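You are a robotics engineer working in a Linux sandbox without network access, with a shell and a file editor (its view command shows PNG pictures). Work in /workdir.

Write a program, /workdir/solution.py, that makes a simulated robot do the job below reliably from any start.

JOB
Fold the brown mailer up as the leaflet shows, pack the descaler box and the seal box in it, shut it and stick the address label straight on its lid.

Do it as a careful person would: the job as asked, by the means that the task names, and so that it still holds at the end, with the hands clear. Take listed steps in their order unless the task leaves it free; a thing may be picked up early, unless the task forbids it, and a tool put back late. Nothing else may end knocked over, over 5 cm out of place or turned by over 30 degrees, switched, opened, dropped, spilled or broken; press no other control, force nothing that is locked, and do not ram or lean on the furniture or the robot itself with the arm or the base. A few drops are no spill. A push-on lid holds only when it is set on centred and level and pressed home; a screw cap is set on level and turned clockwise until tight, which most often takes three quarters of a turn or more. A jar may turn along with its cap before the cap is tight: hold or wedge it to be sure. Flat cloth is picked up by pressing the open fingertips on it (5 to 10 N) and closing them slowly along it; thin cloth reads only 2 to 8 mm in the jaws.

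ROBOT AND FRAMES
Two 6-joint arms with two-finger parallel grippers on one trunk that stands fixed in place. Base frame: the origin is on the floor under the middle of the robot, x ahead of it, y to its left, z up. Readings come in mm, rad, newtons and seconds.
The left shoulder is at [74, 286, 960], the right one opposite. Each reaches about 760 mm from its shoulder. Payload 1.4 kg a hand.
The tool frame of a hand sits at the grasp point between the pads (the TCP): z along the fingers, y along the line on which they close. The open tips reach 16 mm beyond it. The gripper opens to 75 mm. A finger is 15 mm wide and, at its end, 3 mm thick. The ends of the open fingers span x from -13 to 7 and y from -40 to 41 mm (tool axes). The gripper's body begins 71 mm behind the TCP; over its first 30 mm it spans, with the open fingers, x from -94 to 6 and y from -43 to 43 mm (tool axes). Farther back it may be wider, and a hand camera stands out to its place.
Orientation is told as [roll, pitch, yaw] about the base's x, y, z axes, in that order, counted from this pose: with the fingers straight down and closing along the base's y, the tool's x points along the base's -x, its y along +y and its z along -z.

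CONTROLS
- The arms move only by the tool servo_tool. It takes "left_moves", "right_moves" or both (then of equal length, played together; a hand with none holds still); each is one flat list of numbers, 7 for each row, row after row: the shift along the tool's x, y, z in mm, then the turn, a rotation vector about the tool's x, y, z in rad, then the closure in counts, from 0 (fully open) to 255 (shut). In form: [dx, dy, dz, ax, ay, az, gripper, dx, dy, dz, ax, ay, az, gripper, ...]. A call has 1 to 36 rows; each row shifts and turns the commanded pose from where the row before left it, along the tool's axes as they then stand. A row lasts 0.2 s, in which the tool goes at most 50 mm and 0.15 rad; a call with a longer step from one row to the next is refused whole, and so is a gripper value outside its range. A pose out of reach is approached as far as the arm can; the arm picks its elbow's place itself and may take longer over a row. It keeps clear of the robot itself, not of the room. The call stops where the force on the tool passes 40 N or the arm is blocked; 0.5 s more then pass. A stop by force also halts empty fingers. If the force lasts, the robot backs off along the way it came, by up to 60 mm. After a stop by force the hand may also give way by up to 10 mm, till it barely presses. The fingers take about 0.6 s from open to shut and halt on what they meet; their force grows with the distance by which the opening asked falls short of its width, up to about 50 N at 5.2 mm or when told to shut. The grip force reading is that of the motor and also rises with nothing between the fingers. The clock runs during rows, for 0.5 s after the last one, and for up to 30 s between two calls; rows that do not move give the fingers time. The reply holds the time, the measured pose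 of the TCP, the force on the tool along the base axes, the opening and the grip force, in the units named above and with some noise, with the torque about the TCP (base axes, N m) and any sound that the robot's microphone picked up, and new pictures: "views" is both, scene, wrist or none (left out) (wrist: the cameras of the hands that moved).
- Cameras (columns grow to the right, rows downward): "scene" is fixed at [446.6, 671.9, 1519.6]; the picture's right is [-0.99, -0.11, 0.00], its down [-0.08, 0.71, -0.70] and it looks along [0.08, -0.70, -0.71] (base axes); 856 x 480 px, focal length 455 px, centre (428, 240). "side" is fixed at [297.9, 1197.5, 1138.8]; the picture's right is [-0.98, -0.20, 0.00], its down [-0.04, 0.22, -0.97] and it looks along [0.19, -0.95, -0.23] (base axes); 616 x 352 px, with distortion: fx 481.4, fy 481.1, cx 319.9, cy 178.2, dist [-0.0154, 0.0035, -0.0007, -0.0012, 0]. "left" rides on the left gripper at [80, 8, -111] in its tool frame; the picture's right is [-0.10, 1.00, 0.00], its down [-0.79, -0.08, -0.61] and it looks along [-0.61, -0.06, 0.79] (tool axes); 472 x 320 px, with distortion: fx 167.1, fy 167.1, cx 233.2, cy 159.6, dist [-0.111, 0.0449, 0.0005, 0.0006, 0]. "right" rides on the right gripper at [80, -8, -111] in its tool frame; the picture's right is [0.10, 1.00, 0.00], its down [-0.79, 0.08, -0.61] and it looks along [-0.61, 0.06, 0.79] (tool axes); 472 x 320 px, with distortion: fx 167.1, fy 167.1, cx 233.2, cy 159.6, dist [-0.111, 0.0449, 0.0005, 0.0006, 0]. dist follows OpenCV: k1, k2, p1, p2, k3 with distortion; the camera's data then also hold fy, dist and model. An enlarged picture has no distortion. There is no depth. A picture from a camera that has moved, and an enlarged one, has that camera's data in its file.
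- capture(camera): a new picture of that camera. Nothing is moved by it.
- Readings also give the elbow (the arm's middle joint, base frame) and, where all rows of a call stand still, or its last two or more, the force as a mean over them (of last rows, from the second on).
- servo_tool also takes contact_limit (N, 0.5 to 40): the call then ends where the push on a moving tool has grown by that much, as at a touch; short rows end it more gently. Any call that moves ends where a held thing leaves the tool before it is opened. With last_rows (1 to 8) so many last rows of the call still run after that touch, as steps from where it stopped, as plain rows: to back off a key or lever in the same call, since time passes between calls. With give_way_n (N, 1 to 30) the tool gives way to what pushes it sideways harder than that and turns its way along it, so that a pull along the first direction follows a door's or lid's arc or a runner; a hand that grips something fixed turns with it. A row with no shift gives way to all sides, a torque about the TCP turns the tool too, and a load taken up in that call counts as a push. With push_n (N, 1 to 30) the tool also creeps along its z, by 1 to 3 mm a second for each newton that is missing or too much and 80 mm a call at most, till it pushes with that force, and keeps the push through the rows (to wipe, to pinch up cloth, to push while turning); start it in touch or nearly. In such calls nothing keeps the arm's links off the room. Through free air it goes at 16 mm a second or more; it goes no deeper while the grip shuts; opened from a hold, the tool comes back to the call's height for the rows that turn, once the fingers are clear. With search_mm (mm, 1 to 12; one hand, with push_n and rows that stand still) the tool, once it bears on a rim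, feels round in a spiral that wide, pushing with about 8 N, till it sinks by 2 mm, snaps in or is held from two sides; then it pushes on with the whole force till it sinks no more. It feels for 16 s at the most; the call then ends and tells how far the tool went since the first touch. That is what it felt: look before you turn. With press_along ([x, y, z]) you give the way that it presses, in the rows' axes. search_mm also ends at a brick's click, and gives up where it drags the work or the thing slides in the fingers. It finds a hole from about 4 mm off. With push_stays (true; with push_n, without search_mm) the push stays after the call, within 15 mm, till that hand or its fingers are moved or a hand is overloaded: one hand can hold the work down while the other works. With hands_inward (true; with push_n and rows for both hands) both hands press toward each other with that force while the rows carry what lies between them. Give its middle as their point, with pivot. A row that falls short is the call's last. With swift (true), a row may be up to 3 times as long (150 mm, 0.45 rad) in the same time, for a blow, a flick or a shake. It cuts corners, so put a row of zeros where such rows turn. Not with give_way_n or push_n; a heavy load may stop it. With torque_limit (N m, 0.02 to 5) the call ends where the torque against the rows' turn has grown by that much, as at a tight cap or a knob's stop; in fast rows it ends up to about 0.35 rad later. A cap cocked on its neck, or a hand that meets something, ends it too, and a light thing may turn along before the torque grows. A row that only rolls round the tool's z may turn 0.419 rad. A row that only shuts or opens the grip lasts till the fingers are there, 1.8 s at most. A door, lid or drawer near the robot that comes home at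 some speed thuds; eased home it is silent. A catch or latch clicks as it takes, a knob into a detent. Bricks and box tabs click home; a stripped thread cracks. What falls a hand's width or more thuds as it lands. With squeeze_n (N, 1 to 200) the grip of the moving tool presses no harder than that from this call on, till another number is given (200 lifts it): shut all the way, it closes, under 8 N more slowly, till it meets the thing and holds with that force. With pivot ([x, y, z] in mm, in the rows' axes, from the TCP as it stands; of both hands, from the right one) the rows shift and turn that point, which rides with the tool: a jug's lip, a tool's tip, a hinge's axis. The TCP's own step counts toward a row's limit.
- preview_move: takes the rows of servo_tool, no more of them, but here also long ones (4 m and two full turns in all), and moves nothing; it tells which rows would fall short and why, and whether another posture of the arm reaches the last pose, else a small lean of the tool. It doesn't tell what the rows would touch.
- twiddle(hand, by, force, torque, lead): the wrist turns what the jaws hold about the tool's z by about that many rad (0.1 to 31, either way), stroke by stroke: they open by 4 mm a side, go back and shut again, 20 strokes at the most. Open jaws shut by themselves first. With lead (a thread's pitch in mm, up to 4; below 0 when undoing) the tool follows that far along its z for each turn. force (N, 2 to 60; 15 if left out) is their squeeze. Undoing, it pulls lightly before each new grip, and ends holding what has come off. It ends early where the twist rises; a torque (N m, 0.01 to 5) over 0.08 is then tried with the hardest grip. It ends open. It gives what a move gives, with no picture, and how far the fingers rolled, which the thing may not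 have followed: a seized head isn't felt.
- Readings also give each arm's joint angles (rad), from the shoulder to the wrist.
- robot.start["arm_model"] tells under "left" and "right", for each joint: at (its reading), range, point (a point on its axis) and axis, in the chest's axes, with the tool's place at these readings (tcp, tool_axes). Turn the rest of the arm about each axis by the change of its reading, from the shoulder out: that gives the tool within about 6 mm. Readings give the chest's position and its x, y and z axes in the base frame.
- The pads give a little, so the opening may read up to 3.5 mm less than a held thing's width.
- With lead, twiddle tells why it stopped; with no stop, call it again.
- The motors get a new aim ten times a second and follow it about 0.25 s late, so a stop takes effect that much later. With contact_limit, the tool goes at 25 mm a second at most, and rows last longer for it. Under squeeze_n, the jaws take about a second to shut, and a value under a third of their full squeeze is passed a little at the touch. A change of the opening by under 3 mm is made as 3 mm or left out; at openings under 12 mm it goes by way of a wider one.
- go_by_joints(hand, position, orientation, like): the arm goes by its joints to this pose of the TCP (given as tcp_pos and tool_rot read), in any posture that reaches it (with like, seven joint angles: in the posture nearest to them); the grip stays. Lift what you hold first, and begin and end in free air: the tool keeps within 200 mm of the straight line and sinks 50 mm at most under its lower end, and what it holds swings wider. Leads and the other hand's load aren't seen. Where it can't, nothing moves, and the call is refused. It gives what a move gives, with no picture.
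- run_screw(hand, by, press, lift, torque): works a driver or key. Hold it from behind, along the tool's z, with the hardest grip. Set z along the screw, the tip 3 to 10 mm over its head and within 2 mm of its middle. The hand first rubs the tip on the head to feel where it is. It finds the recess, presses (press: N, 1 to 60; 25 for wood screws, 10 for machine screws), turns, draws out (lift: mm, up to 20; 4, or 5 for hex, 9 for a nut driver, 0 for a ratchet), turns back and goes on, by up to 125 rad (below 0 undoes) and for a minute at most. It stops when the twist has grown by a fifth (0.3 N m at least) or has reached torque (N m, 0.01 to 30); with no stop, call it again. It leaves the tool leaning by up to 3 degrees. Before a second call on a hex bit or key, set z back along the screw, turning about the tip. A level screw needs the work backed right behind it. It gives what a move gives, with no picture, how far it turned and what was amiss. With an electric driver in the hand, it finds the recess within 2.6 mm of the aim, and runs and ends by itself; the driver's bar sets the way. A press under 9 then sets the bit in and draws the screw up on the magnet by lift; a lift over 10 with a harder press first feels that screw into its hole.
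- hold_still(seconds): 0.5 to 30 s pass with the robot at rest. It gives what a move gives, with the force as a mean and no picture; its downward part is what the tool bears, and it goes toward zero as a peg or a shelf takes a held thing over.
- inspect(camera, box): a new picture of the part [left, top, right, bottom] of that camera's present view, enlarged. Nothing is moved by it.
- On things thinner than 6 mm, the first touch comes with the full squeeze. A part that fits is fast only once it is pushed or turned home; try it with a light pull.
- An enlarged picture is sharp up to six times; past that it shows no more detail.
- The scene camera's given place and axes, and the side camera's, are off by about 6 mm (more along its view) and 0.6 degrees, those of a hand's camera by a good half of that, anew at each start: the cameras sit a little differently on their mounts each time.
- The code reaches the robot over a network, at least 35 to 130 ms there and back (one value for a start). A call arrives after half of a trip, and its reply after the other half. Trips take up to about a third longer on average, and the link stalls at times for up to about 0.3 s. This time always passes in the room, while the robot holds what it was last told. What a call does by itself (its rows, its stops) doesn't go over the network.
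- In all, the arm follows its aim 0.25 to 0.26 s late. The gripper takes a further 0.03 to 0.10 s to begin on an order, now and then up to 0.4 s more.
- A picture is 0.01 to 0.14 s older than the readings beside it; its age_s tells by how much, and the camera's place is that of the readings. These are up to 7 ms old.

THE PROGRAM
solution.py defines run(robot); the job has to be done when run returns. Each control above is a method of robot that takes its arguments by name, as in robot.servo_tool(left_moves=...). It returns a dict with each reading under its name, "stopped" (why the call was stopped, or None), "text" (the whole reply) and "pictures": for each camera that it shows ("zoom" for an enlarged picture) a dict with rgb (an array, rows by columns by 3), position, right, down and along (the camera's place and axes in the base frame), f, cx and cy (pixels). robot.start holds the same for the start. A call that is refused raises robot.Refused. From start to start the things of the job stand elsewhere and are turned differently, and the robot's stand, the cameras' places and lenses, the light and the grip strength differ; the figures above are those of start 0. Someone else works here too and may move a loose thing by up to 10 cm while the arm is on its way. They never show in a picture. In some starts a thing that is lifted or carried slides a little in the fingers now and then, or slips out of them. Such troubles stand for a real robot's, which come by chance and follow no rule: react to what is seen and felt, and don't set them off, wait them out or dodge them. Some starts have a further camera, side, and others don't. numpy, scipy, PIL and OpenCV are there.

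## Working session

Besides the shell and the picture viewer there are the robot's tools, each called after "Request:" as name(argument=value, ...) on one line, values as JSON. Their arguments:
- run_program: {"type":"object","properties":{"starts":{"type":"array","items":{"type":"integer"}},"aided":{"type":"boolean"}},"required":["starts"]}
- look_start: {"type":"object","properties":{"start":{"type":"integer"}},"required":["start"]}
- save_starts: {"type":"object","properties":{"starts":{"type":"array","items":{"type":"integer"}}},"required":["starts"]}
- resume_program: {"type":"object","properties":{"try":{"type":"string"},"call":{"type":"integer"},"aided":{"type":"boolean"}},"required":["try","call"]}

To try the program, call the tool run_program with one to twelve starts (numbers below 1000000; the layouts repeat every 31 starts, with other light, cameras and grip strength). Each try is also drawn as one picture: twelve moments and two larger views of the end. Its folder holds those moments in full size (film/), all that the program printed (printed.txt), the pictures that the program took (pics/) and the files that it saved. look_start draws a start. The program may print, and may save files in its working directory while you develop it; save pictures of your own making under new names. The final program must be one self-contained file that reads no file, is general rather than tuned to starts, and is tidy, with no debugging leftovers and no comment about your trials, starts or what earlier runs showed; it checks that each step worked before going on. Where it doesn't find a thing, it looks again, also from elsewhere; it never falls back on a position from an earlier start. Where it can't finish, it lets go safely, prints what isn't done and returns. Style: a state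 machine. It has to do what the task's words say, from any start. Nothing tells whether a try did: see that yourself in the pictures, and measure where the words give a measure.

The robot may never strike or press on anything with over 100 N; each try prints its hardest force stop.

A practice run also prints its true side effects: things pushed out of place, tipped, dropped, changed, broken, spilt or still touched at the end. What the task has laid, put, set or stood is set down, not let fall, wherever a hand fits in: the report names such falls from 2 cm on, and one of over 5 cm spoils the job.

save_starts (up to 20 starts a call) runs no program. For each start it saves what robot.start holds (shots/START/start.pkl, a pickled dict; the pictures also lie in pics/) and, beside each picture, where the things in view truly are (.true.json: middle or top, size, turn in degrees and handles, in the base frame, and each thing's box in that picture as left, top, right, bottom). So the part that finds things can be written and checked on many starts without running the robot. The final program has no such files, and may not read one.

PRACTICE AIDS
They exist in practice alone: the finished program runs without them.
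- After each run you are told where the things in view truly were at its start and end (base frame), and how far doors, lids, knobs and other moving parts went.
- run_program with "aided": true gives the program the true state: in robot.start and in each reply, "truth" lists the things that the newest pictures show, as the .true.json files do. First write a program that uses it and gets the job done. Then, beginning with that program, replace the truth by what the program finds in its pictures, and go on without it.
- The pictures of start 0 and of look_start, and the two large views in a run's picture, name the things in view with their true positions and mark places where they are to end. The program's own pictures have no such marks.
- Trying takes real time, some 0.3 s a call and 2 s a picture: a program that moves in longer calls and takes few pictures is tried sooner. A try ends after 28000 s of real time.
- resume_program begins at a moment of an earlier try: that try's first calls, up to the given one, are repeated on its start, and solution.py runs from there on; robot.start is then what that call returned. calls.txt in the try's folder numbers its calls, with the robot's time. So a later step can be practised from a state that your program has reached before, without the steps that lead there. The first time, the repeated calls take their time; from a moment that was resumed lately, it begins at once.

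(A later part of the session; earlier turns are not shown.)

```bash
cd /workdir && ls && diff old/src_121/folding.py src/folding.py; diff old/src_121/arms.py src/arms.py
```

```text
build.py
driver.py
ed.py
evlook.py
fit.py
layouts.json
lg.py
mock.py
mont.py
off.py
old
pics
plot.py
rect.py
res.sh
runs
scan.py
seenstat.py
shots
solution.py
src
start0
state_a.pkl
state_b.pkl
t3.py
t_vis.py
tips.py
truepose.json
20a21,23
> ROLL_ANEW = (((88, 94), (138, 46), (-1, 0.5)), ((62, 96), (116, 54), (-2.5, 0.5)), ((45, 88), (99, 54), (-3, 0)),
>              ((42, 64), (99, 46), (-2.5, -0.5)), ((48, 40), (99, 32), (-1.5, -1.5)), *ROLL[7:])
> SEATING = ((4, 14), (5.5, 15), (3, 17), (7, 14), (4, 17), (5.5, 17), (2, 18))  # the fingertip's force outward and the palm's downward
24d26
< ROLL_ANEW = (((125, 98), (162, 36), (0, 0)), ((100, 102), (135, 42), (-1, 0)), ((65, 100), (108, 42), (-2, -1))) + ROLL[4:]
434c436
<             start, path = self.straddling(side, (150, 96), (185, 34)), ROLL_ANEW
---
>             start, path = self.straddling(side, (102, 95), (156, 46)), ROLL_ANEW
458c460
<         """A pinch at the wall's foot brings the tabs over their slots; the fingers then only guide it while the palm presses the rim."""
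---
>         """A pinch tells where the wall's foot stands. The inner fingertip then holds the tabs over their slots while the palm presses the rim."""
460c462
<         pinch = self.straddling(side, (94, 8), (95, 8)).but(gap=0)
---
>         pinch, outward = self.straddling(side, (94, 8), (95, 8)).but(gap=0), s * place.axes[:, 0]
466,472c468,476
<         hands.move(dwell=2, **{side: pinch.but(point=arm.point(pinch.at), gap=16)})
<         palm = Goal(place(s * 95.3, -40, WALL + 5), place.axes @ leaning(0, 46, -V), 16, PALM)
<         hands.move(speed=60, **{side: palm})
<         for gap in (9.2, 9.0, 9.5, 8.6, 9.2, 8.0, 9.8):
<             hands.move(dwell=6, **{side: palm.but(gap=gap)})
<             self.show(f"shut {gap} g{arm.gap}", side)
<             for goal in (palm.but(force=-8 * Z, gap=gap), palm.but(force=-14 * Z, gap=gap), palm.but(force=-14 * Z)):
---
>         hands.move(dwell=2, **{side: pinch.but(point=arm.point(pinch.at), gap=22)})
>         axes = place.axes @ about(V, -5 * s) @ leaning(0, 46, -V)
>         foot = Goal(place(s * 90.5, 20, 15), axes, 22, TIP - 11 * Y * np.sign(axes[:, 1] @ outward))
>         for push, press in SEATING:
>             hands.move(speed=60, **{side: foot.shifted(10 * Z - 2 * outward)})
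>             hands.move(speed=60, dwell=2, **{side: foot.shifted(8 * Z, force=push * outward)})
>             self.show(f"shut {push} g{arm.gap}", side)
>             arm.keep_force()
>             for force in (9, press, press):
474,475c478,480
<                     hands.move(speed=80, dwell=3, **{side: goal})
<                     self.show(f"palm {goal.force[2]} g{arm.gap} {hands.heard.count('click')}", side)
---
>                     hands.move(speed=80, dwell=3, **{side: foot.held_at(PALM).but(force=-force * Z)})
>                     self.show(f"palm {force} g{arm.gap} {hands.heard.count('click')}", side)
>             self.lift_off(side, 6 * Z)
477d481
<                 self.lift_off(side, 6 * Z)
479d482
<             hands.move(speed=100, **{side: palm})
189a190,194
>     def keep_force(self):
>         """Goes on exerting the present goal's force, on top of that of the goals to come."""
>         free = self.goal.but(force=(0, 0, 0))
>         self.trim, self.goal = self.trim + self.aim_for(self.goal) - self.aim_for(free), free
> 
```

```bash
cd /workdir && cat src/folding.py
```

```text
from skills import *

# ---------------------------------------------------------------- folding and shutting the mailer

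TURNING_SPOT, WALL_SPOT = Frame(395, 280, 0), Frame(410, 235, 10)
ROLLING_SPOT, LEFT_SIDE_SPOT = Frame(388, 250, -78), Frame(410, 225, -84)
HOLD_DOWN, EAR_IS_IN, WING_IS_IN, LID_IS_TUCKED = 15.0, 25.0, 72.0, 72.0
PALM = vec(6, 0, -67)
EAR_KNOTS = (-36, 40, 100, 150)
EAR_STROKES = {  # how far back a right ear may stand, where it is touched, and at each knot the fingers' lean and where they face
    "back": (-46, (141, 96), ((-54, 20, 276), (-47, 25, 268), (-46, 42, 233), (-54, 55, 214))),
    "front": (-3, (136, -98), ((-46, 3, 249), (-46, 12, 249), (-46, 45, 249), (-62, 30, 249))),
}
LIFT_KNOTS = (20, 34, 46, 58, 66, 78)
LIFT_STROKE = (  # at each knot, the fingers' lean along u and v, their opening, and the share of the force that goes toward the crease
    (18, 56, 68, 0), (28, 49, 60, 0), (34, 42, 51, 0), (36, 36, 44, 0), (36, 49, 42, 0.2), (36, 58, 42, 0.3))
ROLL = (  # the inner and the outer fingertip, and the force, each outward and upward
    ((180, 88), (207, 72), (0, 0)), ((150, 105), (187, 77), (-1, 0)), ((105, 120), (150, 73), (-1.5, 0)),
    ((63, 108), (116, 55), (-2, -1.5)), ((45, 85), (99, 40), (-2, -3)), ((42, 64), (99, 38), (-1, -2.5)),
    ((48, 40), (99, 30), (-1, -2)), ((54, 20), (99, 20), (-1, -2)), ((56, 8), (99, 9), (-1, -2)))
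ROLL_ANEW = (((88, 94), (138, 46), (-1, 0.5)), ((62, 96), (116, 54), (-2.5, 0.5)), ((45, 88), (99, 54), (-3, 0)),
             ((42, 64), (99, 46), (-2.5, -0.5)), ((48, 40), (99, 32), (-1.5, -1.5)), *ROLL[7:])
SEATING = ((4, 14), (5.5, 15), (3, 17), (7, 14), (4, 17), (5.5, 17), (2, 18))  # the fingertip's force outward and the palm's downward
TUCK = (  # the lid's and the flap's angle, the fingers' lean and slack, and the force backward and downward
    (42, 78, 0, 20, 1.3, 1.6), (46, 92, 3, 10, 2.2, 2), (48, 106, 10, 5, 2.8, 2), (50, 118, 18, 3, 3, 1.8),
    (58, 118, 26, 2, 2.4, 2.2), (66, 120, 33, 2, 2, 2.6), (72, 124, 36, 2, 1.5, 3))


class Folding(Skills):
    def __init__(self, robot):
        super().__init__(robot)
        self.clicks_before = {}

    def find_blank(self):
        """Looks for the flat mailer with the scene camera, and failing that with a hand's."""
        self.park("left", "right")
        for side, spot in ((None, None), ("left", (430, 200)), ("right", (430, 0)), ("left", (400, 350))):
            view = self.lookout(side, vec(*spot, TABLE), 400) if side else self.eyes.scene_view()
            place, score = find_blank(view.camera)
            self.park("left", "right")
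            if score > 0.45:
                self.mailer = Mailer(place)
                return
        raise Trouble("the flat mailer was not found")

    def slide_blank(self, target):
        if self.mailer.angles["back"] + self.mailer.angles["lid"] > 65:
            self.pin_floor()
        else:
            self.pin("left", self.mailer.place(0, 0, CARD), tool_axes(-Z, -X), force=6)
        self.drag("left", target.origin)
        self.lift_off("left", 110 * Z)

    def turn_blank(self, yaw, spot, way):
        """The right hand pins the middle of the floor and the left one pushes a spot of the blank's edge round it."""
        hands, place = self.hands, self.mailer.place
        outward = unit((place.origin - SHOULDER["right"]) * [1, 1, 0])
        self.pin("right", place(0, 0, CARD), tool_axes(1.1 * outward - Z, np.cross(outward, Z)), force=6)

        def on_edge(frame, off=0.0, force=0.0):
            point, push = frame(spot - off * way), frame.axes @ way
            away = (point - SHOULDER["left"]) * [1, 1, 0]
            axes = tool_axes(unit(away) * np.clip((np.linalg.norm(away) - 380) / 350, 0, 1) - Z, -away)
            goal = touching(point, axes, -Z, force=3)
            return goal.shifted(-push * (push @ axes @ (touching(point, axes, push).at - goal.at)), force=goal.force + force * push)

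        self.pin("left", on_edge(place, 10).point, on_edge(place, 10).axes, force=3)
        frames = [Frame(*place.origin[:2], angle) for angle in np.linspace(place.yaw, yaw, 2 + int(abs(yaw - place.yaw) / 8))]
        hands.move(speed=80, left=[on_edge(frame, force=3) for frame in frames])
        hands.settle("left", pressed=[Z], within=3)
        self.show("turned", "left", "right")
        self.lift_off("left")
        self.lift_off("right")
        self.mailer.place = frames[-1]

    def wall_pusher(self, panel, across, radius, lean):
        """The goals in which a fingertip pushes a wall over; its lean and its distance from the crease go by the angle."""
        def pushing(angle, force=0.0, off=0.0):
            spot = across, PANELS[panel][2][1] * (HALF_DEPTH + radius(angle))
            goal = self.pushing(panel, spot, self.mailer.place.axes @ lean(angle), angle, off=off)
            return goal.but(force=force * unit(goal.force)) if force else goal

        return pushing

    def crush(self, force, rest):
        """Presses a folded-over wall down till the left fingertip has sunk to a share of its height."""
        arm, heights = self.hands["left"], []
        for share in (0.55, 0.8, 0.95) + (1,) * 13:
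            self.hands.press(dwell=2, left=share * force)
            heights.append(arm.point(arm.goal.at)[2] - TABLE - CARD)
            self.show(f"press {share} {self.mailer.place.local(arm.point(arm.goal.at)).round()}", "left")
            if heights[0] < 20:
                raise Trouble("the wall slipped from under the finger")
            if heights[-1] < rest * heights[0]:
                break

    def raise_back_wall(self):
        """Lifts the lid's edge, slips a finger under it up to the back wall, and presses that wall over toward the floor."""
        hands, place = self.hands, self.mailer.place
        self.swing("left", Goal(place(0, FLAP_EDGE + 30, 110), place.axes @ leaning(0, -5, -U), OPEN))
        self.pin("right", place(0, 2, CARD), place.axes @ leaning(33, 28, -U), force=9)
        hands.bear_down("right", hands["right"].goal.but(force=place.axes @ vec(0, 1.5, -11)))
        if self.mailer.point("flap", 0, FLAP_EDGE)[2] < TABLE + 25:
            self.scoop("left", "back", (0, FLAP_EDGE), place.axes @ leaning(0, -5, -U), 44, 4.5, curl=0.04)
            self.mailer.angles.update(lid=11)
            self.look({"flap": 5, "lid": 15, "back": 5})
        if self.mailer.point("flap", 0, FLAP_EDGE)[2] < TABLE + 20:
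            raise Trouble("the lid was not lifted off the table")
        place, pinned = self.mailer.place, hands["right"].point()

        def wedge(radius, degrees, askew, lean, force=(0, 0, 0)):
            along, up = polar(degrees)
            axes = place.axes @ about(Z, askew) @ leaning(0, -lean, -U)
            return Goal(place(0, HALF_DEPTH + radius * along, radius * up), axes, force=place.axes @ force)

        hands.move(left=[wedge(280, 30, 20, 20), wedge(265, 6, 25, 42)])
        hands.move(speed=90, left=[wedge(255, 2.5, 25, 45), wedge(205, 5, 22, 50)])
        hands.move(left=[wedge(185, 20, 18, 52), wedge(165, 48, 10, 55), wedge(148, 59, 8, 56)])
        hands.move(speed=100, left=[wedge(102, 48, 5, 58), wedge(82, 12, 0, 58)])
        hands.settle("left", within=2)
        hands.move(speed=60, left=[wedge(70, 3, 0, 58, (0, 0, -1)), wedge(50, 3, 0, 58, (0, -2, -1))])
        pushing = self.wall_pusher("back", 0, lambda angle: np.interp(angle, (100, 130), (52, 60)),
                                   lambda angle: leaning(0, -np.interp(angle, (110, 135, 150), (58, 46, 22)), -U))
        for angle, force in ((20, 4), (45, 4), (75, 4), (100, 5), (120, 7), (133, 9), (141, 11)):
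            hands.track("left", [pushing(angle, force)])
            self.show(f"push {angle}", "left")
            if np.linalg.norm(hands["right"].point() - pinned) > 8:
                raise Trouble("the blank slid away")
        hands.press(left=place.axes @ vec(0, -2.5, -9))
        self.lift_off("right", place.axes @ vec(-20, -130, 70))
        self.park("right")
        self.show("unpinned", "left")
        hands.move(left=hands["left"].goal.but(axes=pushing(150).axes))
        self.crush(place.axes @ vec(0, -7.5, -30), 0.47)
        hands.move(speed=100, left=[pushing(150, 10), pushing(135, 3)] + [pushing(angle, off=2) for angle in (115, 90, 70)])
        self.lift_off("left", place.axes @ vec(0, 75, 0))
        self.mailer.angles.update({"back": 95, "lid": -4, "left back ear": -36, "right back ear": -36})
        self.mailer.place = place.moved(*-25 * place.axes[:2, 1], 0)
        self.look({"back": 20, "lid": 10, "flap": 5}, 20)

    def wedge_front_wall(self):
        """The left hand tips the mailer by its lid, so that a right finger gets under the front wall."""
        hands, place = self.hands, self.mailer.place
        axes, flap = place.axes, self.mailer.poses()["flap"][0]
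        grip = self.mailer.gripping("flap", (0, 268), 0.5 * U, 50)
        self.swing("left", grip.shifted(75 * flap[:, 1]))
        hands.settle("left", within=2)
        hands.move(left=grip)
        self.close_on("left", grip, squeeze=25)
        shift = vec(0, 303 - place.origin[1], 0)
        self.mailer.place = place = place.moved(*shift[:2], 0)
        down = grip.shifted(1.12 * shift, gap=0)
        hands.move(speed=80, left=[grip.shifted(10 * Z, gap=0), down.turned(place(-120, 0, 0), about(axes[:, 1], -10)).shifted(6 * Z)])
        hands.settle("left", within=3)
        self.show("lifted", "left")

        def wedge(v):
            return touching(place(-24, v, 1), axes @ leaning(8, 58, -U), -Z, OPEN)

        self.swing("right", wedge(-150).shifted(70 * Z))
        hands.move(right=[wedge(-162).shifted(45 * Z), wedge(-162).shifted(2 * Z)])
        hands.settle("right", within=2)
        hands.move(speed=60, right=wedge(-108).but(force=axes @ vec(0, 1, -1)))
        self.show("under", "right")
        hands.move(speed=60, left=down)
        hands["left"].holding = False
        hands.move(dwell=3, left=down.but(gap=50))
        hands.move(left=down.shifted(70 * flap[:, 1], gap=50))
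        self.look({"front": 10, "back": 5, "lid": 5}, 15)

    def pin_floor(self):
        """The left hand comes down aslant, clear of the standing lid, and rights itself once it bears on the floor."""
        if not self.hands["left"].goal.force.any():
            axes, spot = self.mailer.place.axes, self.mailer.place(28, 13, CARD)
            self.pin("left", spot, axes @ leaning(0, 17, -U), force=8, way=axes @ vec(0, -62, 170))
            self.hands.bear_down("left", touching(spot, axes @ leaning(0, 4, -U), -Z, force=18))
            self.show("pinned", "left", "right")
            if np.linalg.norm(self.hands["left"].miss()[:3]) > 14:
                raise Trouble("the floor could not be pinned")

    def lift_front_wall(self):
        """With the floor pinned, the right finger's pad lifts the front wall by its edge, and its tip then pushes it past upright.
        It does so in short strokes that each end eased, and their force goes by how readily the wall follows."""
        hands, arm, place = self.hands, self.hands["right"], self.mailer.place
        self.pin_floor()

        def lifting(angle, stage, force=0.0, off=0.0):
            along_u, along_v, gap, inward = (np.interp(stage, LIFT_KNOTS, values) for values in zip(*LIFT_STROKE))
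            goal = self.pushing("front", (-24, -HALF_DEPTH - 51), place.axes @ leaning(along_u, along_v, -U), angle, gap, off, -Z)
            along, up = polar(angle)
            return goal.but(force=force * place.axes @ vec(0, up + inward * along, along - inward * up))

        angle, stage, force = 10, 0, 4.0
        for _ in range(24):
            stage = max(stage + 3, angle + 10)
            strokes = [lifting(angle + 10, stage, less) for less in np.arange(force, 0.5, -0.25)]
            goal = min(strokes, key=lambda goal: max(arm.strain(goal), MOST_LIFT))
            hands.move(speed=80, turn=25, right=[strokes[0]] * 3 + [goal])
            arm.correct([goal.force], gain=0.5)
            _, v, height = place.local(arm.point(goal.at))
            reached = np.degrees(np.arctan2(height, -HALF_DEPTH - v))
            angle, force = reached, np.clip(force + (angle + 8 - reached) / 12, 3, 8)
            self.show(f"lift {angle:.0f} {stage:.0f} {force:.1f}", "right")
            if angle > 90:
                break
        arm.trim, rest = np.zeros(6), lifting(angle / 2, 100, off=3)
        hands.move(right=[lifting(0.75 * angle, 100, 2), rest, rest.shifted(-50 * rest.axes[:, 2])])
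        self.mailer.angles["front"] = angle / 2
        self.look({"front": 10}, 6)

    def overfold_front_wall(self):
        """With the floor pinned, the shut right fingers push the front wall so far over that it springs back to nearly upright."""
        hands, start = self.hands, self.mailer.angles["front"]
        self.pin_floor()
        pushing = self.wall_pusher("front", -24, lambda angle: 53,
                                   lambda angle: leaning(np.interp(angle, (40, 120), (8, 32)), np.interp(angle, (70, 130), (58, 45)), -U))
        ready = pushing(start, off=7)
        behind = ready.shifted(-45 * ready.axes[:, 2])
        if self.parked("right"):
            self.swing("right", behind.shifted(40 * Z))
        hands.move(dwell=2, right=behind)
        hands.settle("right", within=3, tries=2)
        hands.move(right=ready)
        hands.settle("right", within=2)
        self.show("again", "right")
        for angle, force in ((70, 2), (90, 4), (110, 5.5), (128, 6.5), (138, 8)):
            hands.track("right", [pushing(angle, force)])
            self.show(f"push {angle}", "right")
        hands["right"].trim = np.zeros(6)
        hands.move(speed=80, right=[pushing(128, 3)] + [pushing(angle, off=2) for angle in (110, 90, 72, 60)])
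        self.lift_off("right", self.mailer.place.axes @ vec(-20, -40, 90))
        self.lift_off("left", 110 * Z)
        self.mailer.angles.update({"front": 73, "left front ear": -3, "right front ear": -3})
        self.look({"front": 20, "back": 6, "lid": 8}, 12)

    def close_on(self, side, goal, least=1.2, squeeze=40):
        self.hands.move(dwell=5, options={"squeeze_n": squeeze}, **{side: goal.but(gap=0)})
        if self.hands[side].gap < least:
            raise Trouble(f"the {side} hand closed on nothing")
        self.hands[side].holding = True

    def take_over(self, side, grip, way, least, spot):
        """A hand comes down along a wall and closes on it; the hand that held the mailer till then lets go."""
        self.swing(side, grip.shifted(1.6 * way))
        self.hands.move(speed=100, **{side: grip.shifted(way)})
        self.hands.settle(side, within=1.5)
        self.hands.move(speed=80, **{side: grip})
        self.hands.settle(side, within=1.5)
        self.close_on(side, grip, least)
        self.release()
        self.note_hold(side, spot)

    def hold_front(self, across, skew):
        """The left hand takes the front wall, unless it holds the mailer already, and sets that wall upright."""
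< truncated lines 255-384 >
...], gain=0.6)
            self.show(f"outer {outer}", side, holder)
            if np.linalg.norm(hands[side].miss()[:3]) > 45:
                break
        hands[side].trim = np.zeros(6)
        hands.move(speed=80, **{side: [pulling(75, 12, force=1), pulling(55, 25)]})
        hands[side].holding = False
        hands.move(dwell=2, **{side: pulling(55, 25, 40)})
        hands.move(**{side: pulling(55, 25, 40).shifted(50 * Z)})
        self.mailer = folded(45, 20)
        self.look({f"{side} outer": 20, f"{side} rim": 10, "back": 5})

    def stand_back_wall(self, side):
        """Turns the back wall quite upright by its folded ear, which would else hold the side's rim up."""
        hands, place = self.hands, self.mailer.place
        grip = Goal(place(SIGN[side] * 99, 35, 49), place.axes @ leaning(0, 43, -V), 36)
        self.swing(side, grip.shifted(60 * Z))
        hands.move(**{side: grip.shifted(30 * Z)})
        hands.settle(side, within=2)
        hands.move(speed=80, **{side: grip})
        hands.settle(side, within=2, tries=2)
        self.close_on(side, grip, -np.inf, 30)
        self.show("ear", side)
        drawn = grip.turned(place(0, HALF_DEPTH, 0), about(place.axes[:, 0], np.clip(96 - self.mailer.angles["back"], 7, 17)))
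        drawn = drawn.shifted(-3 * SIGN[side] * place.axes[:, 0], gap=0, force=place.axes @ vec(0, -1.5, -1.5))
        hands.move(speed=40, dwell=2, **{side: drawn})
        self.show("stood", side)
        self.let_go(side, 30, 70 * Z)
        self.mailer.angles["back"] = 90
        self.look({f"{side} outer": 15}, 4)

    def straddling(self, side, inner, outer, force=(0, 0)):
        """The goal with the fingers across a side wall; each tip, and the force, is given outward and upward."""
        s, place = SIGN[side], self.mailer.place
        span = np.subtract(outer, inner)
        along, lean = (np.interp(inner[1], (8, 60), values) for values in ((11, 4), (36, 33)))
        axes = place.axes @ about(V, s * np.degrees(np.arctan2(-span[1], span[0]))) @ leaning(0, lean, -V)
        gap = np.linalg.norm(span)
        at = TIP - Y * gap / 2 * np.sign(axes[:, 1] @ place.axes[:, 0] * s)
        return Goal(place(s * inner[0], along, inner[1]), axes, gap, at, place.axes @ vec(s * force[0], 0, force[1]))

    def roll_side(self, side):
        """One finger holds the outer wall up while the other rolls the inner wall over and down, and then draws it home."""
        hands, outward = self.hands, SIGN[side] * self.mailer.place.axes[:, 0]
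        self.clicks_before.setdefault(side, hands.heard.count("click"))
        if self.mailer.angles[f"{side} rim"] + self.mailer.angles[f"{side} inner"] < 60:
            if self.mailer.angles["back"] < 88 or side == "right":
                self.stand_back_wall(side)
            u, _, height = abs(self.mailer.place.local(self.mailer.point(f"{side} inner", SIGN[side] * SIDE_EDGE, 0)))
            edge = vec(max(u, 180), min(height, 101))
            start, path = self.straddling(side, edge + (25, -21), edge + (48, -32)), ((edge + (2, -21), edge + (27, -34), (0, 0)), *ROLL)
        else:
            start, path = self.straddling(side, (102, 95), (156, 46)), ROLL_ANEW
        self.swing(side, start.shifted(60 * Z))
        hands.move(**{side: start})
        hands.settle(side, within=2)
        for inner, outer, force in path:
            hands.track(side, [self.straddling(side, inner, outer, force)], pressed=[outward] if outer[0] < 100 else ())
            self.show(f"roll {inner}", side)
            if np.linalg.norm(hands[side].miss()[:3]) > 22:
                raise Trouble(f"the {side} hand was caught in rolling the wall")
        self.mailer.angles.update({f"{side} outer": 60, f"{side} rim": 55, f"{side} inner": 65})
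        hands.settle(side, pressed=[outward], within=1.5, tries=2)
        self.show("low", side)
        for inner in (65, 74, 82):
            closing = self.straddling(side, (inner, 8), (99, 8 + (99 - inner) / 20), (-1, -1))
            hands.move(speed=40, dwell=1, options={"squeeze_n": 30}, **{side: closing})
            self.show(f"close {inner}", side)
        self.seat_tabs(side)
        self.mailer.angles.update({f"{side} {part}": 90 for part in ("outer", "rim", "inner", "front ear", "back ear")})
        self.look({"lid": 5, f"{side} outer": 20})
        if self.mailer.angles[f"{side} outer"] < 75:
            raise Trouble(f"the {side} wall has sprung open")
        self.mailer.angles[f"{side} outer"] = 90

    def seat_tabs(self, side):
        """A pinch tells where the wall's foot stands. The inner fingertip then holds the tabs over their slots while the palm presses the rim."""
        hands, arm, s, place = self.hands, self.hands[side], SIGN[side], self.mailer.place
        pinch, outward = self.straddling(side, (94, 8), (95, 8)).but(gap=0), s * place.axes[:, 0]
        hands.move(speed=60, dwell=4, options={"squeeze_n": 35}, **{side: pinch})
        self.mailer.place = place = place.moved(*(place.local(arm.point())[0] - s * 95.3) * place.axes[:2, 0], 0)
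        self.note_hold(*self.held[:2])
        self.show(f"pinched {place.local(arm.point()).round()}", side, OTHER[side])
        arm.trim = np.zeros(6)
        hands.move(dwell=2, **{side: pinch.but(point=arm.point(pinch.at), gap=22)})
        axes = place.axes @ about(V, -5 * s) @ leaning(0, 46, -V)
        foot = Goal(place(s * 90.5, 20, 15), axes, 22, TIP - 11 * Y * np.sign(axes[:, 1] @ outward))
        for push, press in SEATING:
            hands.move(speed=60, **{side: foot.shifted(10 * Z - 2 * outward)})
            hands.move(speed=60, dwell=2, **{side: foot.shifted(8 * Z, force=push * outward)})
            self.show(f"shut {push} g{arm.gap}", side)
            arm.keep_force()
            for force in (9, press, press):
                if hands.heard.count("click") < self.clicks_before[side] + 2:
                    hands.move(speed=80, dwell=3, **{side: foot.held_at(PALM).but(force=-force * Z)})
                    self.show(f"palm {force} g{arm.gap} {hands.heard.count('click')}", side)
            self.lift_off(side, 6 * Z)
            if hands.heard.count("click") >= self.clicks_before[side] + 2:
                return self.let_go(side, 30, 60 * Z)
        raise Trouble(f"the {side} tabs did not click")

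    def crease(self, side, holding, states, rest):
        """Takes a free panel between the fingers, bends it through the states, and lets it go where it rests."""
        hands, grip = self.hands, holding(self.mailer, 0.0).but(gap=40, force=(0, 0, 0))
        self.swing(side, grip.shifted(-75 * grip.axes[:, 2]))
        hands.move(**{side: grip.shifted(-40 * grip.axes[:, 2])})
        hands.settle(side, within=2)
        hands.move(speed=80, **{side: grip})
        hands.settle(side, within=2, tries=2)
        self.close_on(side, grip)
        self.show("gripped", side)
        for share, state in enumerate(states, 1):
            hands.track(side, [holding(self.mailer.folded(state), share / len(states))])
            self.show(f"bend {list(state.values())}", side, OTHER[side])
        hands[side].trim = np.zeros(6)
        half = {name: (rest[name] + states[-1][name]) / 2 for name in rest}
        back = [holding(self.mailer.folded(state), share).but(force=(0, 0, 0)) for state, share in ((half, 0.8), (rest, 0.6))]
        hands.move(speed=80, **{side: back})
        self.mailer.angles.update(rest)
        self.let_go(side, 34, -70 * hands[side].goal.axes[:, 2])

    def fold_wing(self, side):
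        wing = f"{side} wing"
        self.look({"lid": 8, wing: 5})
        if self.mailer.angles[wing] < 38:
            self.crease_wing(side)
        self.pinch_wing(side)
        self.look({"lid": 8, wing: 15})
        if self.mailer.angles[wing] < WING_IS_IN:
            self.look_closer(side, self.mailer.point("lid", 0, FLAP_HINGE), {"lid": 8, wing: 40})

    def crease_wing(self, side):
        s, wing = SIGN[side], f"{side} wing"

        def holding(state, _):
            return state.gripping(wing, (s * 131, 207), -0.7 * V, flat_side=-V)

        self.follow()
        self.crease(side, holding, [{wing: angle} for angle in (30, 60, 88, 110)], {wing: 55})

    def pinch_wing(self, side, most=168.0):
        """One finger sweeps a creased wing over while the other goes behind the lid; closing folds it nearly flat."""
        hands, s, wing, radius = self.hands, SIGN[side], f"{side} wing", 42
        start = self.mailer.angles[wing]

        def pinching(angle, off=0.0):
            lid = self.mailer.poses()["lid"][0]
            gap = radius * polar(max(angle, 90))[1] + np.interp(angle, (105, 145, most), (16, 3, 0))
            axes, share = lid @ tool_axes(-s * U - 0.58 * V, s * U), np.interp(angle, (start, 110, 125, most), (0, 1.2, 1.2, 0.4))
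            goal = self.pushing(wing, (s * (WING_HINGE + radius), 207), axes, angle, gap, off, lid[:, 2])
            return goal.but(force=share * np.linalg.norm(goal.force) * -s * lid[:, 0])

        self.follow()
        ready = pinching(start, 14)
        self.swing(side, ready.shifted(-70 * ready.axes[:, 2]))
        hands.move(**{side: ready.shifted(-30 * ready.axes[:, 2])})
        hands.settle(side, within=2)
        hands.move(speed=80, **{side: [ready, pinching(start)]})
        for angle in (start + 14, start + 28, 98, 112, 126, 140, 154):
            self.follow()
            hands.track(side, [pinching(angle)])
            self.show(f"sweep {angle:.0f}", side, OTHER[side])
        self.follow()
        hands.move(dwell=3, **{side: pinching(most)})
        self.show(f"pinched {hands[side].gap}", side, OTHER[side])
        hands[side].trim = np.zeros(6)
        clear = pinching(most).held_at(np.zeros(3)).shifted(26 * self.mailer.poses()["lid"][0][:, 2], gap=OPEN, force=(0, 0, 0))
        hands.move(speed=80, **{side: [pinching(145), pinching(125), clear]})
        hands.move(**{side: clear.shifted(-110 * clear.axes[:, 2])})
        self.mailer.angles[wing] = 0.54 * most

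    def lean_lid(self):
        """The underside of the fingers bears on the lid's top edge and draws it forward, so that the wings enter."""
        hands, place = self.hands, self.mailer.place

        def bearing(angle, off=0.0):
            state, axes = self.mailer.folded({"lid": angle}), place.axes @ leaning(0, max(48, angle), -V)
            lid = state.poses()["lid"][0]
            return Goal(state.point("lid", 0, FLAP_HINGE + 1.5, 0) - off * axes[:, 0], axes, 40, vec(7, 0, -2),
                        0 * Z if off else 1.3 * lid[:, 2] - 2.5 * lid[:, 1])

        start = self.mailer.angles["lid"]
        self.swing("left", bearing(start, 50))
        hands.move(left=bearing(start, 12))
        hands.settle("left", within=2)
        for angles in np.array_split(np.linspace(start, 56, 12), 4):
            hands.move(speed=60, left=[bearing(angle) for angle in angles])
            self.show(f"lean {angles[-1]:.0f}", "left")
        hands.move(speed=80, left=[bearing(45).but(force=(0, 0, 0)), bearing(30, 5), bearing(25, 50)])
        self.mailer.angles["lid"] = 30
        self.park("left")
        self.look({"lid": 15, "flap": 15})

    def tuck_lid(self):
        """With the right hand behind the box, one left finger folds the flap in while the other leads the lid down."""
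        hands, place = self.hands, self.mailer.place
        stops = [touching(place(70, HALF_DEPTH + 13 + lean / 5, 0), place.axes @ leaning(steep, lean, -V), -Z)
                 for lean in (0, 4, 8, 12, 16) for steep in (-42, -35, -49)]
        stop = max(stops, key=lambda stop: min(8, self.room("right", [stop, stop.shifted(70 * unit(Z - stop.axes[:, 2]))], self.fixtures)))
        self.pin("right", stop.point, stop.axes, force=9, way=70 * unit(Z - stop.axes[:, 2]))
        self.show("backstop", "right")

        def straddling(lid, flap, lean, slack=0.0, back=0.0, down=0.0, off=0.0):
            state, axes = self.mailer.folded({"lid": lid, "flap": flap}), place.axes @ about(U, lean) @ leaning(18, 0, -U)
            backward = np.sign(axes[:, 1] @ place.axes[:, 1])
            spot, inward = state.point("flap", 34, FLAP_HINGE + 45, -off), state.poses()["lid"][0][:, 2]
            gap = min(OPEN, slack + backward * (state.point("lid", 0, FLAP_HINGE, 0) - spot) @ inward / (axes[:, 1] @ inward))
            return Goal(spot, axes, gap, TIP + vec(7, -backward * gap / 2, 0), place.axes @ vec(0, back, -down))

        def pressing(lid, lean, gap, force):
            state, axes = self.mailer.folded({"lid": lid}), place.axes @ about(U, lean) @ leaning(18, 0, -U)
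            at = TIP + vec(7, gap / 2 * np.sign(axes[:, 1] @ place.axes[:, 1]), 0)
            return Goal(state.point("lid", 34, FLAP_HINGE - 52, 0), axes, gap, at, -force * Z)

        lid, flap = self.mailer.angles["lid"], self.mailer.angles["flap"]
        ready = straddling(lid, flap, 8, OPEN, off=8)
        self.swing("left", ready.shifted(40 * Z))
        hands.move(left=ready)
        hands.settle("left", within=2)
        for angle, *rest in ((29, flap + 10, 4, OPEN, 0.3, 0.7), *TUCK):
            hands.track("left", [straddling(max(angle, lid + 2), *rest)], speed=40)
            self.show(f"tuck {angle:.0f} {rest[0]:.0f}", "left", "right")
        for state in ((73, 22, 57, 4.5), (75, 6, 57, 4.5), (78, 3, OPEN, 4.5), (90, 3, OPEN, 5), (90, 3, OPEN, 10)):
            hands.move(speed=40, dwell=1, left=pressing(*state))
            self.show(f"pressed {state}", "left")
        self.lift_off("left", 110 * Z)
        self.lift_off("right")
        self.look_at_lid()

    def press_lid(self):
        """Presses the lid home near its front edge; tells how much higher than on a shut lid the fingertips come to rest."""
        place, arm = self.mailer.place, self.hands["left"]
        self.pin("left", place(0, -40, WALL + CARD / 2), place.axes @ leaning(0, 0, -V), force=10)
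        proud = -arm.miss()[2]
        self.show(f"proud {proud:.1f}", "left")
        self.lift_off("left")
        return proud

    def look_at_lid(self):
        """Looks whether the lid has stayed down, and if it has not, how its flap stands."""
        self.mailer.angles.update(lid=90, flap=90)
        self.park("left", "right")
        self.look({"lid": 25}, 12)
        if self.mailer.angles["lid"] < LID_IS_TUCKED:
            self.mailer.angles["flap"] = 60
            self.look_closer("left", self.mailer.place(0, -HALF_DEPTH, WALL), {"lid": 25, "flap": 40})
            self.park("left")

    def crease_flap(self, side):
        def holding(state, share):
            goal = state.gripping("flap", (0, 288), -SIGN[side] * np.tan(np.radians(62 - 10 * share)) * U)
            return goal.but(force=-2 * state.poses()["lid"][0][:, 2])

        self.look({"lid": 8, "flap": 5})
        states = [{"lid": lid, "flap": flap} for lid, flap in ((-18, 35), (-32, 70), (-40, 96), (-44, 116))]
        self.crease(side, holding, states, {"lid": -15, "flap": 55})
        self.look({"lid": 10, "flap": 20})
```

```bash
cd /workdir && sed -n '/def seat_tabs/,/def crease(/p' old/src_121/folding.py; cat src/job.py
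```

```text
    def seat_tabs(self, side):
        """A pinch at the wall's foot brings the tabs over their slots; the fingers then only guide it while the palm presses the rim."""
        hands, arm, s, place = self.hands, self.hands[side], SIGN[side], self.mailer.place
        pinch = self.straddling(side, (94, 8), (95, 8)).but(gap=0)
        hands.move(speed=60, dwell=4, options={"squeeze_n": 35}, **{side: pinch})
        self.mailer.place = place = place.moved(*(place.local(arm.point())[0] - s * 95.3) * place.axes[:2, 0], 0)
        self.note_hold(*self.held[:2])
        self.show(f"pinched {place.local(arm.point()).round()}", side, OTHER[side])
        arm.trim = np.zeros(6)
        hands.move(dwell=2, **{side: pinch.but(point=arm.point(pinch.at), gap=16)})
        palm = Goal(place(s * 95.3, -40, WALL + 5), place.axes @ leaning(0, 46, -V), 16, PALM)
        hands.move(speed=60, **{side: palm})
        for gap in (9.2, 9.0, 9.5, 8.6, 9.2, 8.0, 9.8):
            hands.move(dwell=6, **{side: palm.but(gap=gap)})
            self.show(f"shut {gap} g{arm.gap}", side)
            for goal in (palm.but(force=-8 * Z, gap=gap), palm.but(force=-14 * Z, gap=gap), palm.but(force=-14 * Z)):
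                if hands.heard.count("click") < self.clicks_before[side] + 2:
                    hands.move(speed=80, dwell=3, **{side: goal})
                    self.show(f"palm {goal.force[2]} g{arm.gap} {hands.heard.count('click')}", side)
            if hands.heard.count("click") >= self.clicks_before[side] + 2:
                self.lift_off(side, 6 * Z)
                return self.let_go(side, 30, 60 * Z)
            hands.move(speed=100, **{side: palm})
        raise Trouble(f"the {side} tabs did not click")

    def crease(self, side, holding, states, rest):
from packing import *

# ---------------------------------------------------------------- the state machine

MOST_VISITS, MOST_TROUBLES = 16, 4
MOST_ASKEW, MOST_PROUD = 6.0, 8.0


class Job(Packing):
    """Each state looks at how things stand, does its step if that is still to do, and names the state that follows.
    After trouble the hands let go, the mailer is looked over, and the same state is entered anew."""

    def work(self, state):
        troubled, visits, troubles = False, Counter(), Counter()
        while state and visits[state] < MOST_VISITS and troubles[state] < MOST_TROUBLES:
            visits[state] += 1
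            try:
                if troubled:
                    self.recover()
                self.mark(state.__name__)
                state, troubled = state(), False
            except (Trouble, ValueError, self.hands.robot.Refused) as trouble:
                print(f"Trouble in {state.__name__.replace('_', ' ')}: {trouble}")
                self.note_trouble()
                troubles[state] += 1
                troubled = True
        if state:
            print(f"Not done: {state.__name__.replace('_', ' ')}, and the steps after it")
        self.leave()

    def recover(self):
        self.clear_hands()
        if not self.at_work:
            self.find_blank()
        if self.calibrated:
            self.look(drift=30, least=0)
            self.lookout("left", self.mailer.place(0, 0, 30), 340)
            self.look(dict.fromkeys(self.at_work, 40), 20, least=0)
            self.look(dict.fromkeys(self.at_work, 12), least=0.25)
            self.park("left")

    def leave(self):
        for step in (self.clear_hands, self.put_back):
            try:
                step()
            except (Trouble, self.hands.robot.Refused) as trouble:
                print(f"Not done: taking the hands clear ({trouble})")

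    def fetching(self):
        self.find_blank()
        if self.lies_at(TURNING_SPOT, 30):
            return self.calibrating
        self.slide_blank(TURNING_SPOT)
        return self.fetching

    def calibrating(self):
        if not self.lies_at(TURNING_SPOT, 45):
            return self.fetching
        self.calibrate()
        return self.placing

    def placing(self):
        self.at_work, yaw = (), self.mailer.place.yaw
        if abs(yaw - WALL_SPOT.yaw) < 9:
            if self.lies_at(WALL_SPOT, 35):
                return self.raising_back
            self.park("right")
            self.slide_blank(WALL_SPOT)
        elif not self.lies_at(TURNING_SPOT, 60):
            self.park("right")
            self.slide_blank(TURNING_SPOT)
        elif yaw < -60:
            self.turn_blank(-48, vec(-205, 57, 0), -V)
        else:
            s = np.sign(WALL_SPOT.yaw - yaw)
            self.turn_blank(WALL_SPOT.yaw, vec(s * 83, 265, 0), -s * U)
        self.look(drift=20)
        return self.placing

    def raising_back(self):
        self.at_work, angles = ("back", "lid", "flap"), self.mailer.angles
        if angles["back"] > 80:
            return self.raising_front
        if not self.lies_at(WALL_SPOT, 45):
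            self.slide_blank(WALL_SPOT)
            self.look(drift=20)
        self.raise_back_wall()
        return self.raising_back

    def raising_front(self):
        self.at_work = "front", "back", "lid", "flap"
        if self.mailer.angles["front"] > 62:
            self.park("right")
            return self.folding_right_ears
        if self.mailer.angles["front"] < 33:
            if self.mailer.angles["back"] < 72:
                return self.raising_back
            if not self.lies_at(WALL_SPOT, 90):
                self.slide_blank(WALL_SPOT)
                self.look({"back": 5, "lid": 8}, 20)
            self.wedge_front_wall()
            self.lift_front_wall()
        if self.mailer.angles["front"] < 33:
            raise Trouble("the front wall was not lifted")
        self.overfold_front_wall()
        return self.raising_front

    def folding_right_ears(self):
        self.at_work = "front", "back", "right back ear", "right front ear"
        self.hold_front(-62, 0.43)
        self.carry(Frame(385, 285, -86))
        self.fold_ears("right")
        return self.raising_right_side

    def raising_right_side(self):
        self.at_work = "front", "back", "right outer", "right rim", "right inner"
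        if self.mailer.angles["right outer"] > 32:
            return self.rolling_right_side
        self.hold_front(-62, 0.43)
        self.carry(Frame(400, 335, -86))
        if not self.ears_are_in("right"):
            return self.folding_right_ears
        self.raise_side("right", ROLLING_SPOT)
        return self.raising_right_side if self.mailer.angles["right outer"] > 32 else self.folding_right_ears

    def rolling_right_side(self):
        self.hold_front(-62, 0.43)
        self.carry(ROLLING_SPOT)
        self.roll_side("right")
        return self.folding_left_ears

    def folding_left_ears(self):
        self.at_work = "lid", "left back ear", "left front ear"
        self.hold_side("right")
        self.carry(LEFT_SIDE_SPOT)
        self.fold_ears("left")
        return self.raising_left_side

    def raising_left_side(self):
        self.at_work = "left outer", "left rim", "left inner"
        if self.mailer.angles["left outer"] > 32:
            return self.rolling_left_side
        self.hold_side("right")
        self.carry(LEFT_SIDE_SPOT)
        if not self.ears_are_in("left"):
            return self.folding_left_ears
        self.raise_side("left")
        return self.raising_left_side if self.mailer.angles["left outer"] > 32 else self.folding_left_ears

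    def rolling_left_side(self):
        self.hold_side("right")
        self.carry(LEFT_SIDE_SPOT)
        self.roll_side("left")
        return self.placing_for_packing

    def placing_for_packing(self):
        self.at_work = ("lid",)
        self.hold_side("left")
        self.park("right")
        self.carry(Frame(430, 172, -55), 2)
        self.clear_hands()
        self.look({"lid": 8})
        return self.surveying

    def surveying(self):
        self.find_label()
        return self.packing

    def packing(self):
        left_out = [carton for carton in (DESCALER, SEALS) if carton.name not in self.packed]
        if not left_out:
            return self.placing_for_wings
        if not self.hands["right"].loaded and not any(self.fetch(carton) for carton in left_out):
            raise Trouble(f"the {left_out[0].name} lies out of reach")
        if self.hands["right"].loaded:
            self.put()
        return self.packing

    def placing_for_wings(self):
        self.park("right")
        self.look({"lid": 8})
        self.hold_side("left")
        self.carry(Frame(415, 225, -56), 2)
        return self.folding_left_wing

    def folding_left_wing(self):
        self.at_work = "lid", "left wing"
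        if self.mailer.angles["left wing"] > WING_IS_IN:
            return self.folding_right_wing
        self.hold_side("right")
        self.carry(self.mailer.place, 10)
        self.fold_wing("left")
        return self.folding_left_wing

    def folding_right_wing(self):
        self.at_work = "lid", "right wing"
        if self.mailer.angles["right wing"] > WING_IS_IN:
            return self.folding_flap
        self.hold_front(-48, 1.15)
        self.park("right")
        self.carry(Frame(402, 165, -88))
        self.fold_wing("right")
        return self.folding_right_wing

    def folding_flap(self):
        self.at_work = "lid", "flap"
        if self.mailer.angles["flap"] > 40:
            return self.placing_for_lid
        self.hold_front(-48, 1.15)
        self.carry(Frame(380, 156, -90), within=6)
        self.crease_flap("right")
        return self.folding_flap

    def placing_for_lid(self):
        self.park("right")
        self.hold_front(-48, 1.15)
        self.carry(Frame(380, 202, -84), 2)
        self.release()
        self.look({"lid": 10, "flap": 15})
        return self.shutting

    def shutting(self):
        if self.mailer.angles["lid"] > LID_IS_TUCKED:
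            return self.pressing_lid
        if self.mailer.angles["lid"] < 20:
            self.lean_lid()
        else:
            self.tuck_lid()
        return self.shutting

    def pressing_lid(self):
        if self.press_lid() > MOST_PROUD:
            raise Trouble("the lid does not come down")
        self.look_at_lid()
        return self.peeling_label if self.mailer.angles["lid"] > LID_IS_TUCKED else self.shutting

    def peeling_label(self):
        self.at_work = ("lid",)
        self.find_label()
        self.park("left", "right")
        self.peel()
        return self.sticking_label

    def sticking_label(self):
        side = self.label_plan[0]
        if self.label_is_on_feeder():
            self.hands[side].unload()
            return self.peeling_label
        if self.hands[side].loaded:
            self.stick()
        return self.pressing_label

    def pressing_label(self):
        place = self.label_on_lid()
        if place is None:
            return self.peeling_label
        self.dab(place)
        return self.checking

    def checking(self):
        place = self.label_on_lid()
        self.look_at_lid()
        if self.mailer.angles["lid"] < LID_IS_TUCKED:
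            print("Not done: the lid has come open again")
        if place is None or abs(wrap(place.yaw - self.mailer.place.yaw, 180)) > MOST_ASKEW:
            print("Not done: the label does not lie straight on the lid")


def run(robot):
    job = Job(robot)
    job.work(job.fetching)
```

```bash
cd /workdir && for s in 142 144; do echo == $s; grep -E 'MARK|TROUBLE' runs/132_start$s/log.txt; done; cat lg.py; cat /tmp/seat.py
```

```text
== 142
#0 MARK fetching t0 | 415,218,741 y-47 
#16 MARK fetching t27 | 387,275,742 y-50 
#18 MARK calibrating t33 | 387,275,742 y-50 
#88 MARK placing t165 | 387,275,742 y-50 
#110 MARK placing t227 | 377,280,741 y10 
#126 MARK placing t251 | 401,249,741 y11 
#126 MARK raising_back t251 | 401,249,741 y11 
#179 MARK raising_back t333 | 403,234,741 y10 B=99 lbe=-45 LID=-5 rbe=-45 TF=-1
#179 MARK raising_front t333 | 403,234,741 y10 B=99 lbe=-45 LID=-5 rbe=-45 TF=-1
#209 TROUBLE the front wall was not lifted []
#227 MARK raising_front t428 | 396,340,741 y11 B?82 lbe=-41 lfe?1 LID?-7 rbe?-45 rfe?1
#279 TROUBLE a move was cut short: stopped in row 2 (right hand): the arm was blocked (hand on something outside); the commanded pose is now the measured one ['102, in raising_front', '198, in lift_front_wall', '282, in move', '329, in play']
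#297 MARK raising_front t551 | 401,319,741 y3 B?85 F?19 lbe?-41 lfe?1 LID?-7 rbe?-41 rfe?1 TF?-1
#330 TROUBLE a move was cut short: stopped in row 2 (right hand): the arm was blocked (hand on something outside); the commanded pose is now the measured one ['102, in raising_front', '198, in lift_front_wall', '282, in move', '329, in play']
== 144
#0 MARK fetching t0 | 369,277,741 y-90 
#12 MARK fetching t22 | 395,286,741 y-91 
#14 MARK calibrating t25 | 395,286,741 y-91 
#84 MARK placing t159 | 395,286,741 y-91 
#104 MARK placing t208 | 381,276,742 y-53 
#125 MARK placing t242 | 366,285,742 y8 
#141 MARK placing t269 | 410,239,741 y10 
#141 MARK raising_back t269 | 410,239,741 y10 
#187 MARK raising_back t346 | 408,227,741 y10 B=93 lbe=-36 LID=-2 rbe=-36 TF=-1
#187 MARK raising_front t346 | 408,227,741 y10 B=93 lbe=-36 LID=-2 rbe=-36 TF=-1
#238 MARK raising_front t430 | 409,311,741 y7 B=92 F=71 lbe=-36 lfe=-1 LT?1 rbe=-36 rfe=-1
#239 MARK folding_right_ears t438 | 409,311,741 y7 B=92 F=71 lbe=-36 lfe?-1 LT?1 rbe=-36 rfe=-1
#277 MARK raising_right_side t498 | 390,281,742 y-86 B=81 F=90 lbe?-36 lfe=-1 LT=1 rbe=80 rfe=83
#315 MARK raising_right_side t545 | 402,247,742 y-78 B=81 F=90 lbe?-31 lfe=-1 LT=1 rbe=80 rfe=86 RI=11 RO=43 RT=8
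#315 MARK rolling_right_side t545 | 402,247,742 y-78 B=81 F=90 lbe?-31 lfe=-1 LT=1 rbe=80 rfe=86 RI=11 RO=43 RT=8
#341 TROUBLE the right hand was caught in rolling the wall ['129, in rolling_right_side']
#359 MARK rolling_right_side t625 | 405,247,741 y-78 B?88 F?71 lbe?-31 lfe=-1 LT=1 rbe?84 rfe?83 RI?27 RO?40 RT?8
#391 TROUBLE the right hand was caught in rolling the wall ['129, in rolling_right_side']
#409 MARK rolling_right_side t725 | 405,248,741 y-78 B?89 F?71 lbe?-31 lfe=-1 LT=1 LID?-1 rbe?86 rfe?83 RI?38 RO?46
#441 TROUBLE the right hand was caught in rolling the wall ['129, in rolling_right_side']
"""python3 lg.py RUN FROM TO [keep-regex] : part of a try's log, short"""
import sys,re,glob
f=sorted(glob.glob('/workdir/runs/%s*/log.txt'%sys.argv[1]),key=len)[0];a,b=int(sys.argv[2]),int(sys.argv[3]);keep=re.compile(sys.argv[4] if len(sys.argv)>4 else '.')
n=0
for l in open(f):
    m=re.match(r'#(\d+)',l);n=int(m[1]) if m else n
    if a<=n<=b and not l.startswith('checkpoint') and "extra {'stops so far': " not in l:
        print(' '.join(w for w in l.split() if not re.match(r'^[A-Za-z]+[=?]-?\d+$',w) or (keep.match(w) and '?' not in w))[:210])
import glob,re,sys
for f in sorted(g for p in sys.argv[1:] for g in glob.glob(f'/workdir/runs/{p}*/log.txt')):
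    L=open(f).read().split('\n');out=[]
    for i,l in enumerate(L):
        m=re.match(r'#\d+ pinched (\[.*?\]) \|([rl]) e(\S+)',l)
        if m:
            s=m[2].upper();g=lambda l,k:(re.search(r' '+k+r'[=?](-?\d+)',l) or [0,'0'])[1]
            st=lambda l:f"T{g(l,s+'T')}/I{g(l,s+'I')}"
            seq=[]
            for k in L[i+1:i+60]:
                if 'MARK' in k or 'TROUBLE' in k: break
                m2=re.match(r'#\d+ shut (\S+) g(\S+)',k)
                if m2: seq.append(f'| {m2[1]}>{m2[2]} {st(k)}')
                m2=re.match(r'#\d+ palm (\S+) g(\S+) (\d)',k)
                if m2: seq.append(f"{g(k,s+'T')}"+('*' if int(m2[3])%2==0 and int(m2[3])>=(2 if s=='R' else 4) else "'" if int(m2[3])%2 else ''))
            print(f.split('/')[3].replace('start',''),s,st(l),'B'+g(l,'B'),'F'+g(l,'F'),' '.join(seq))
```

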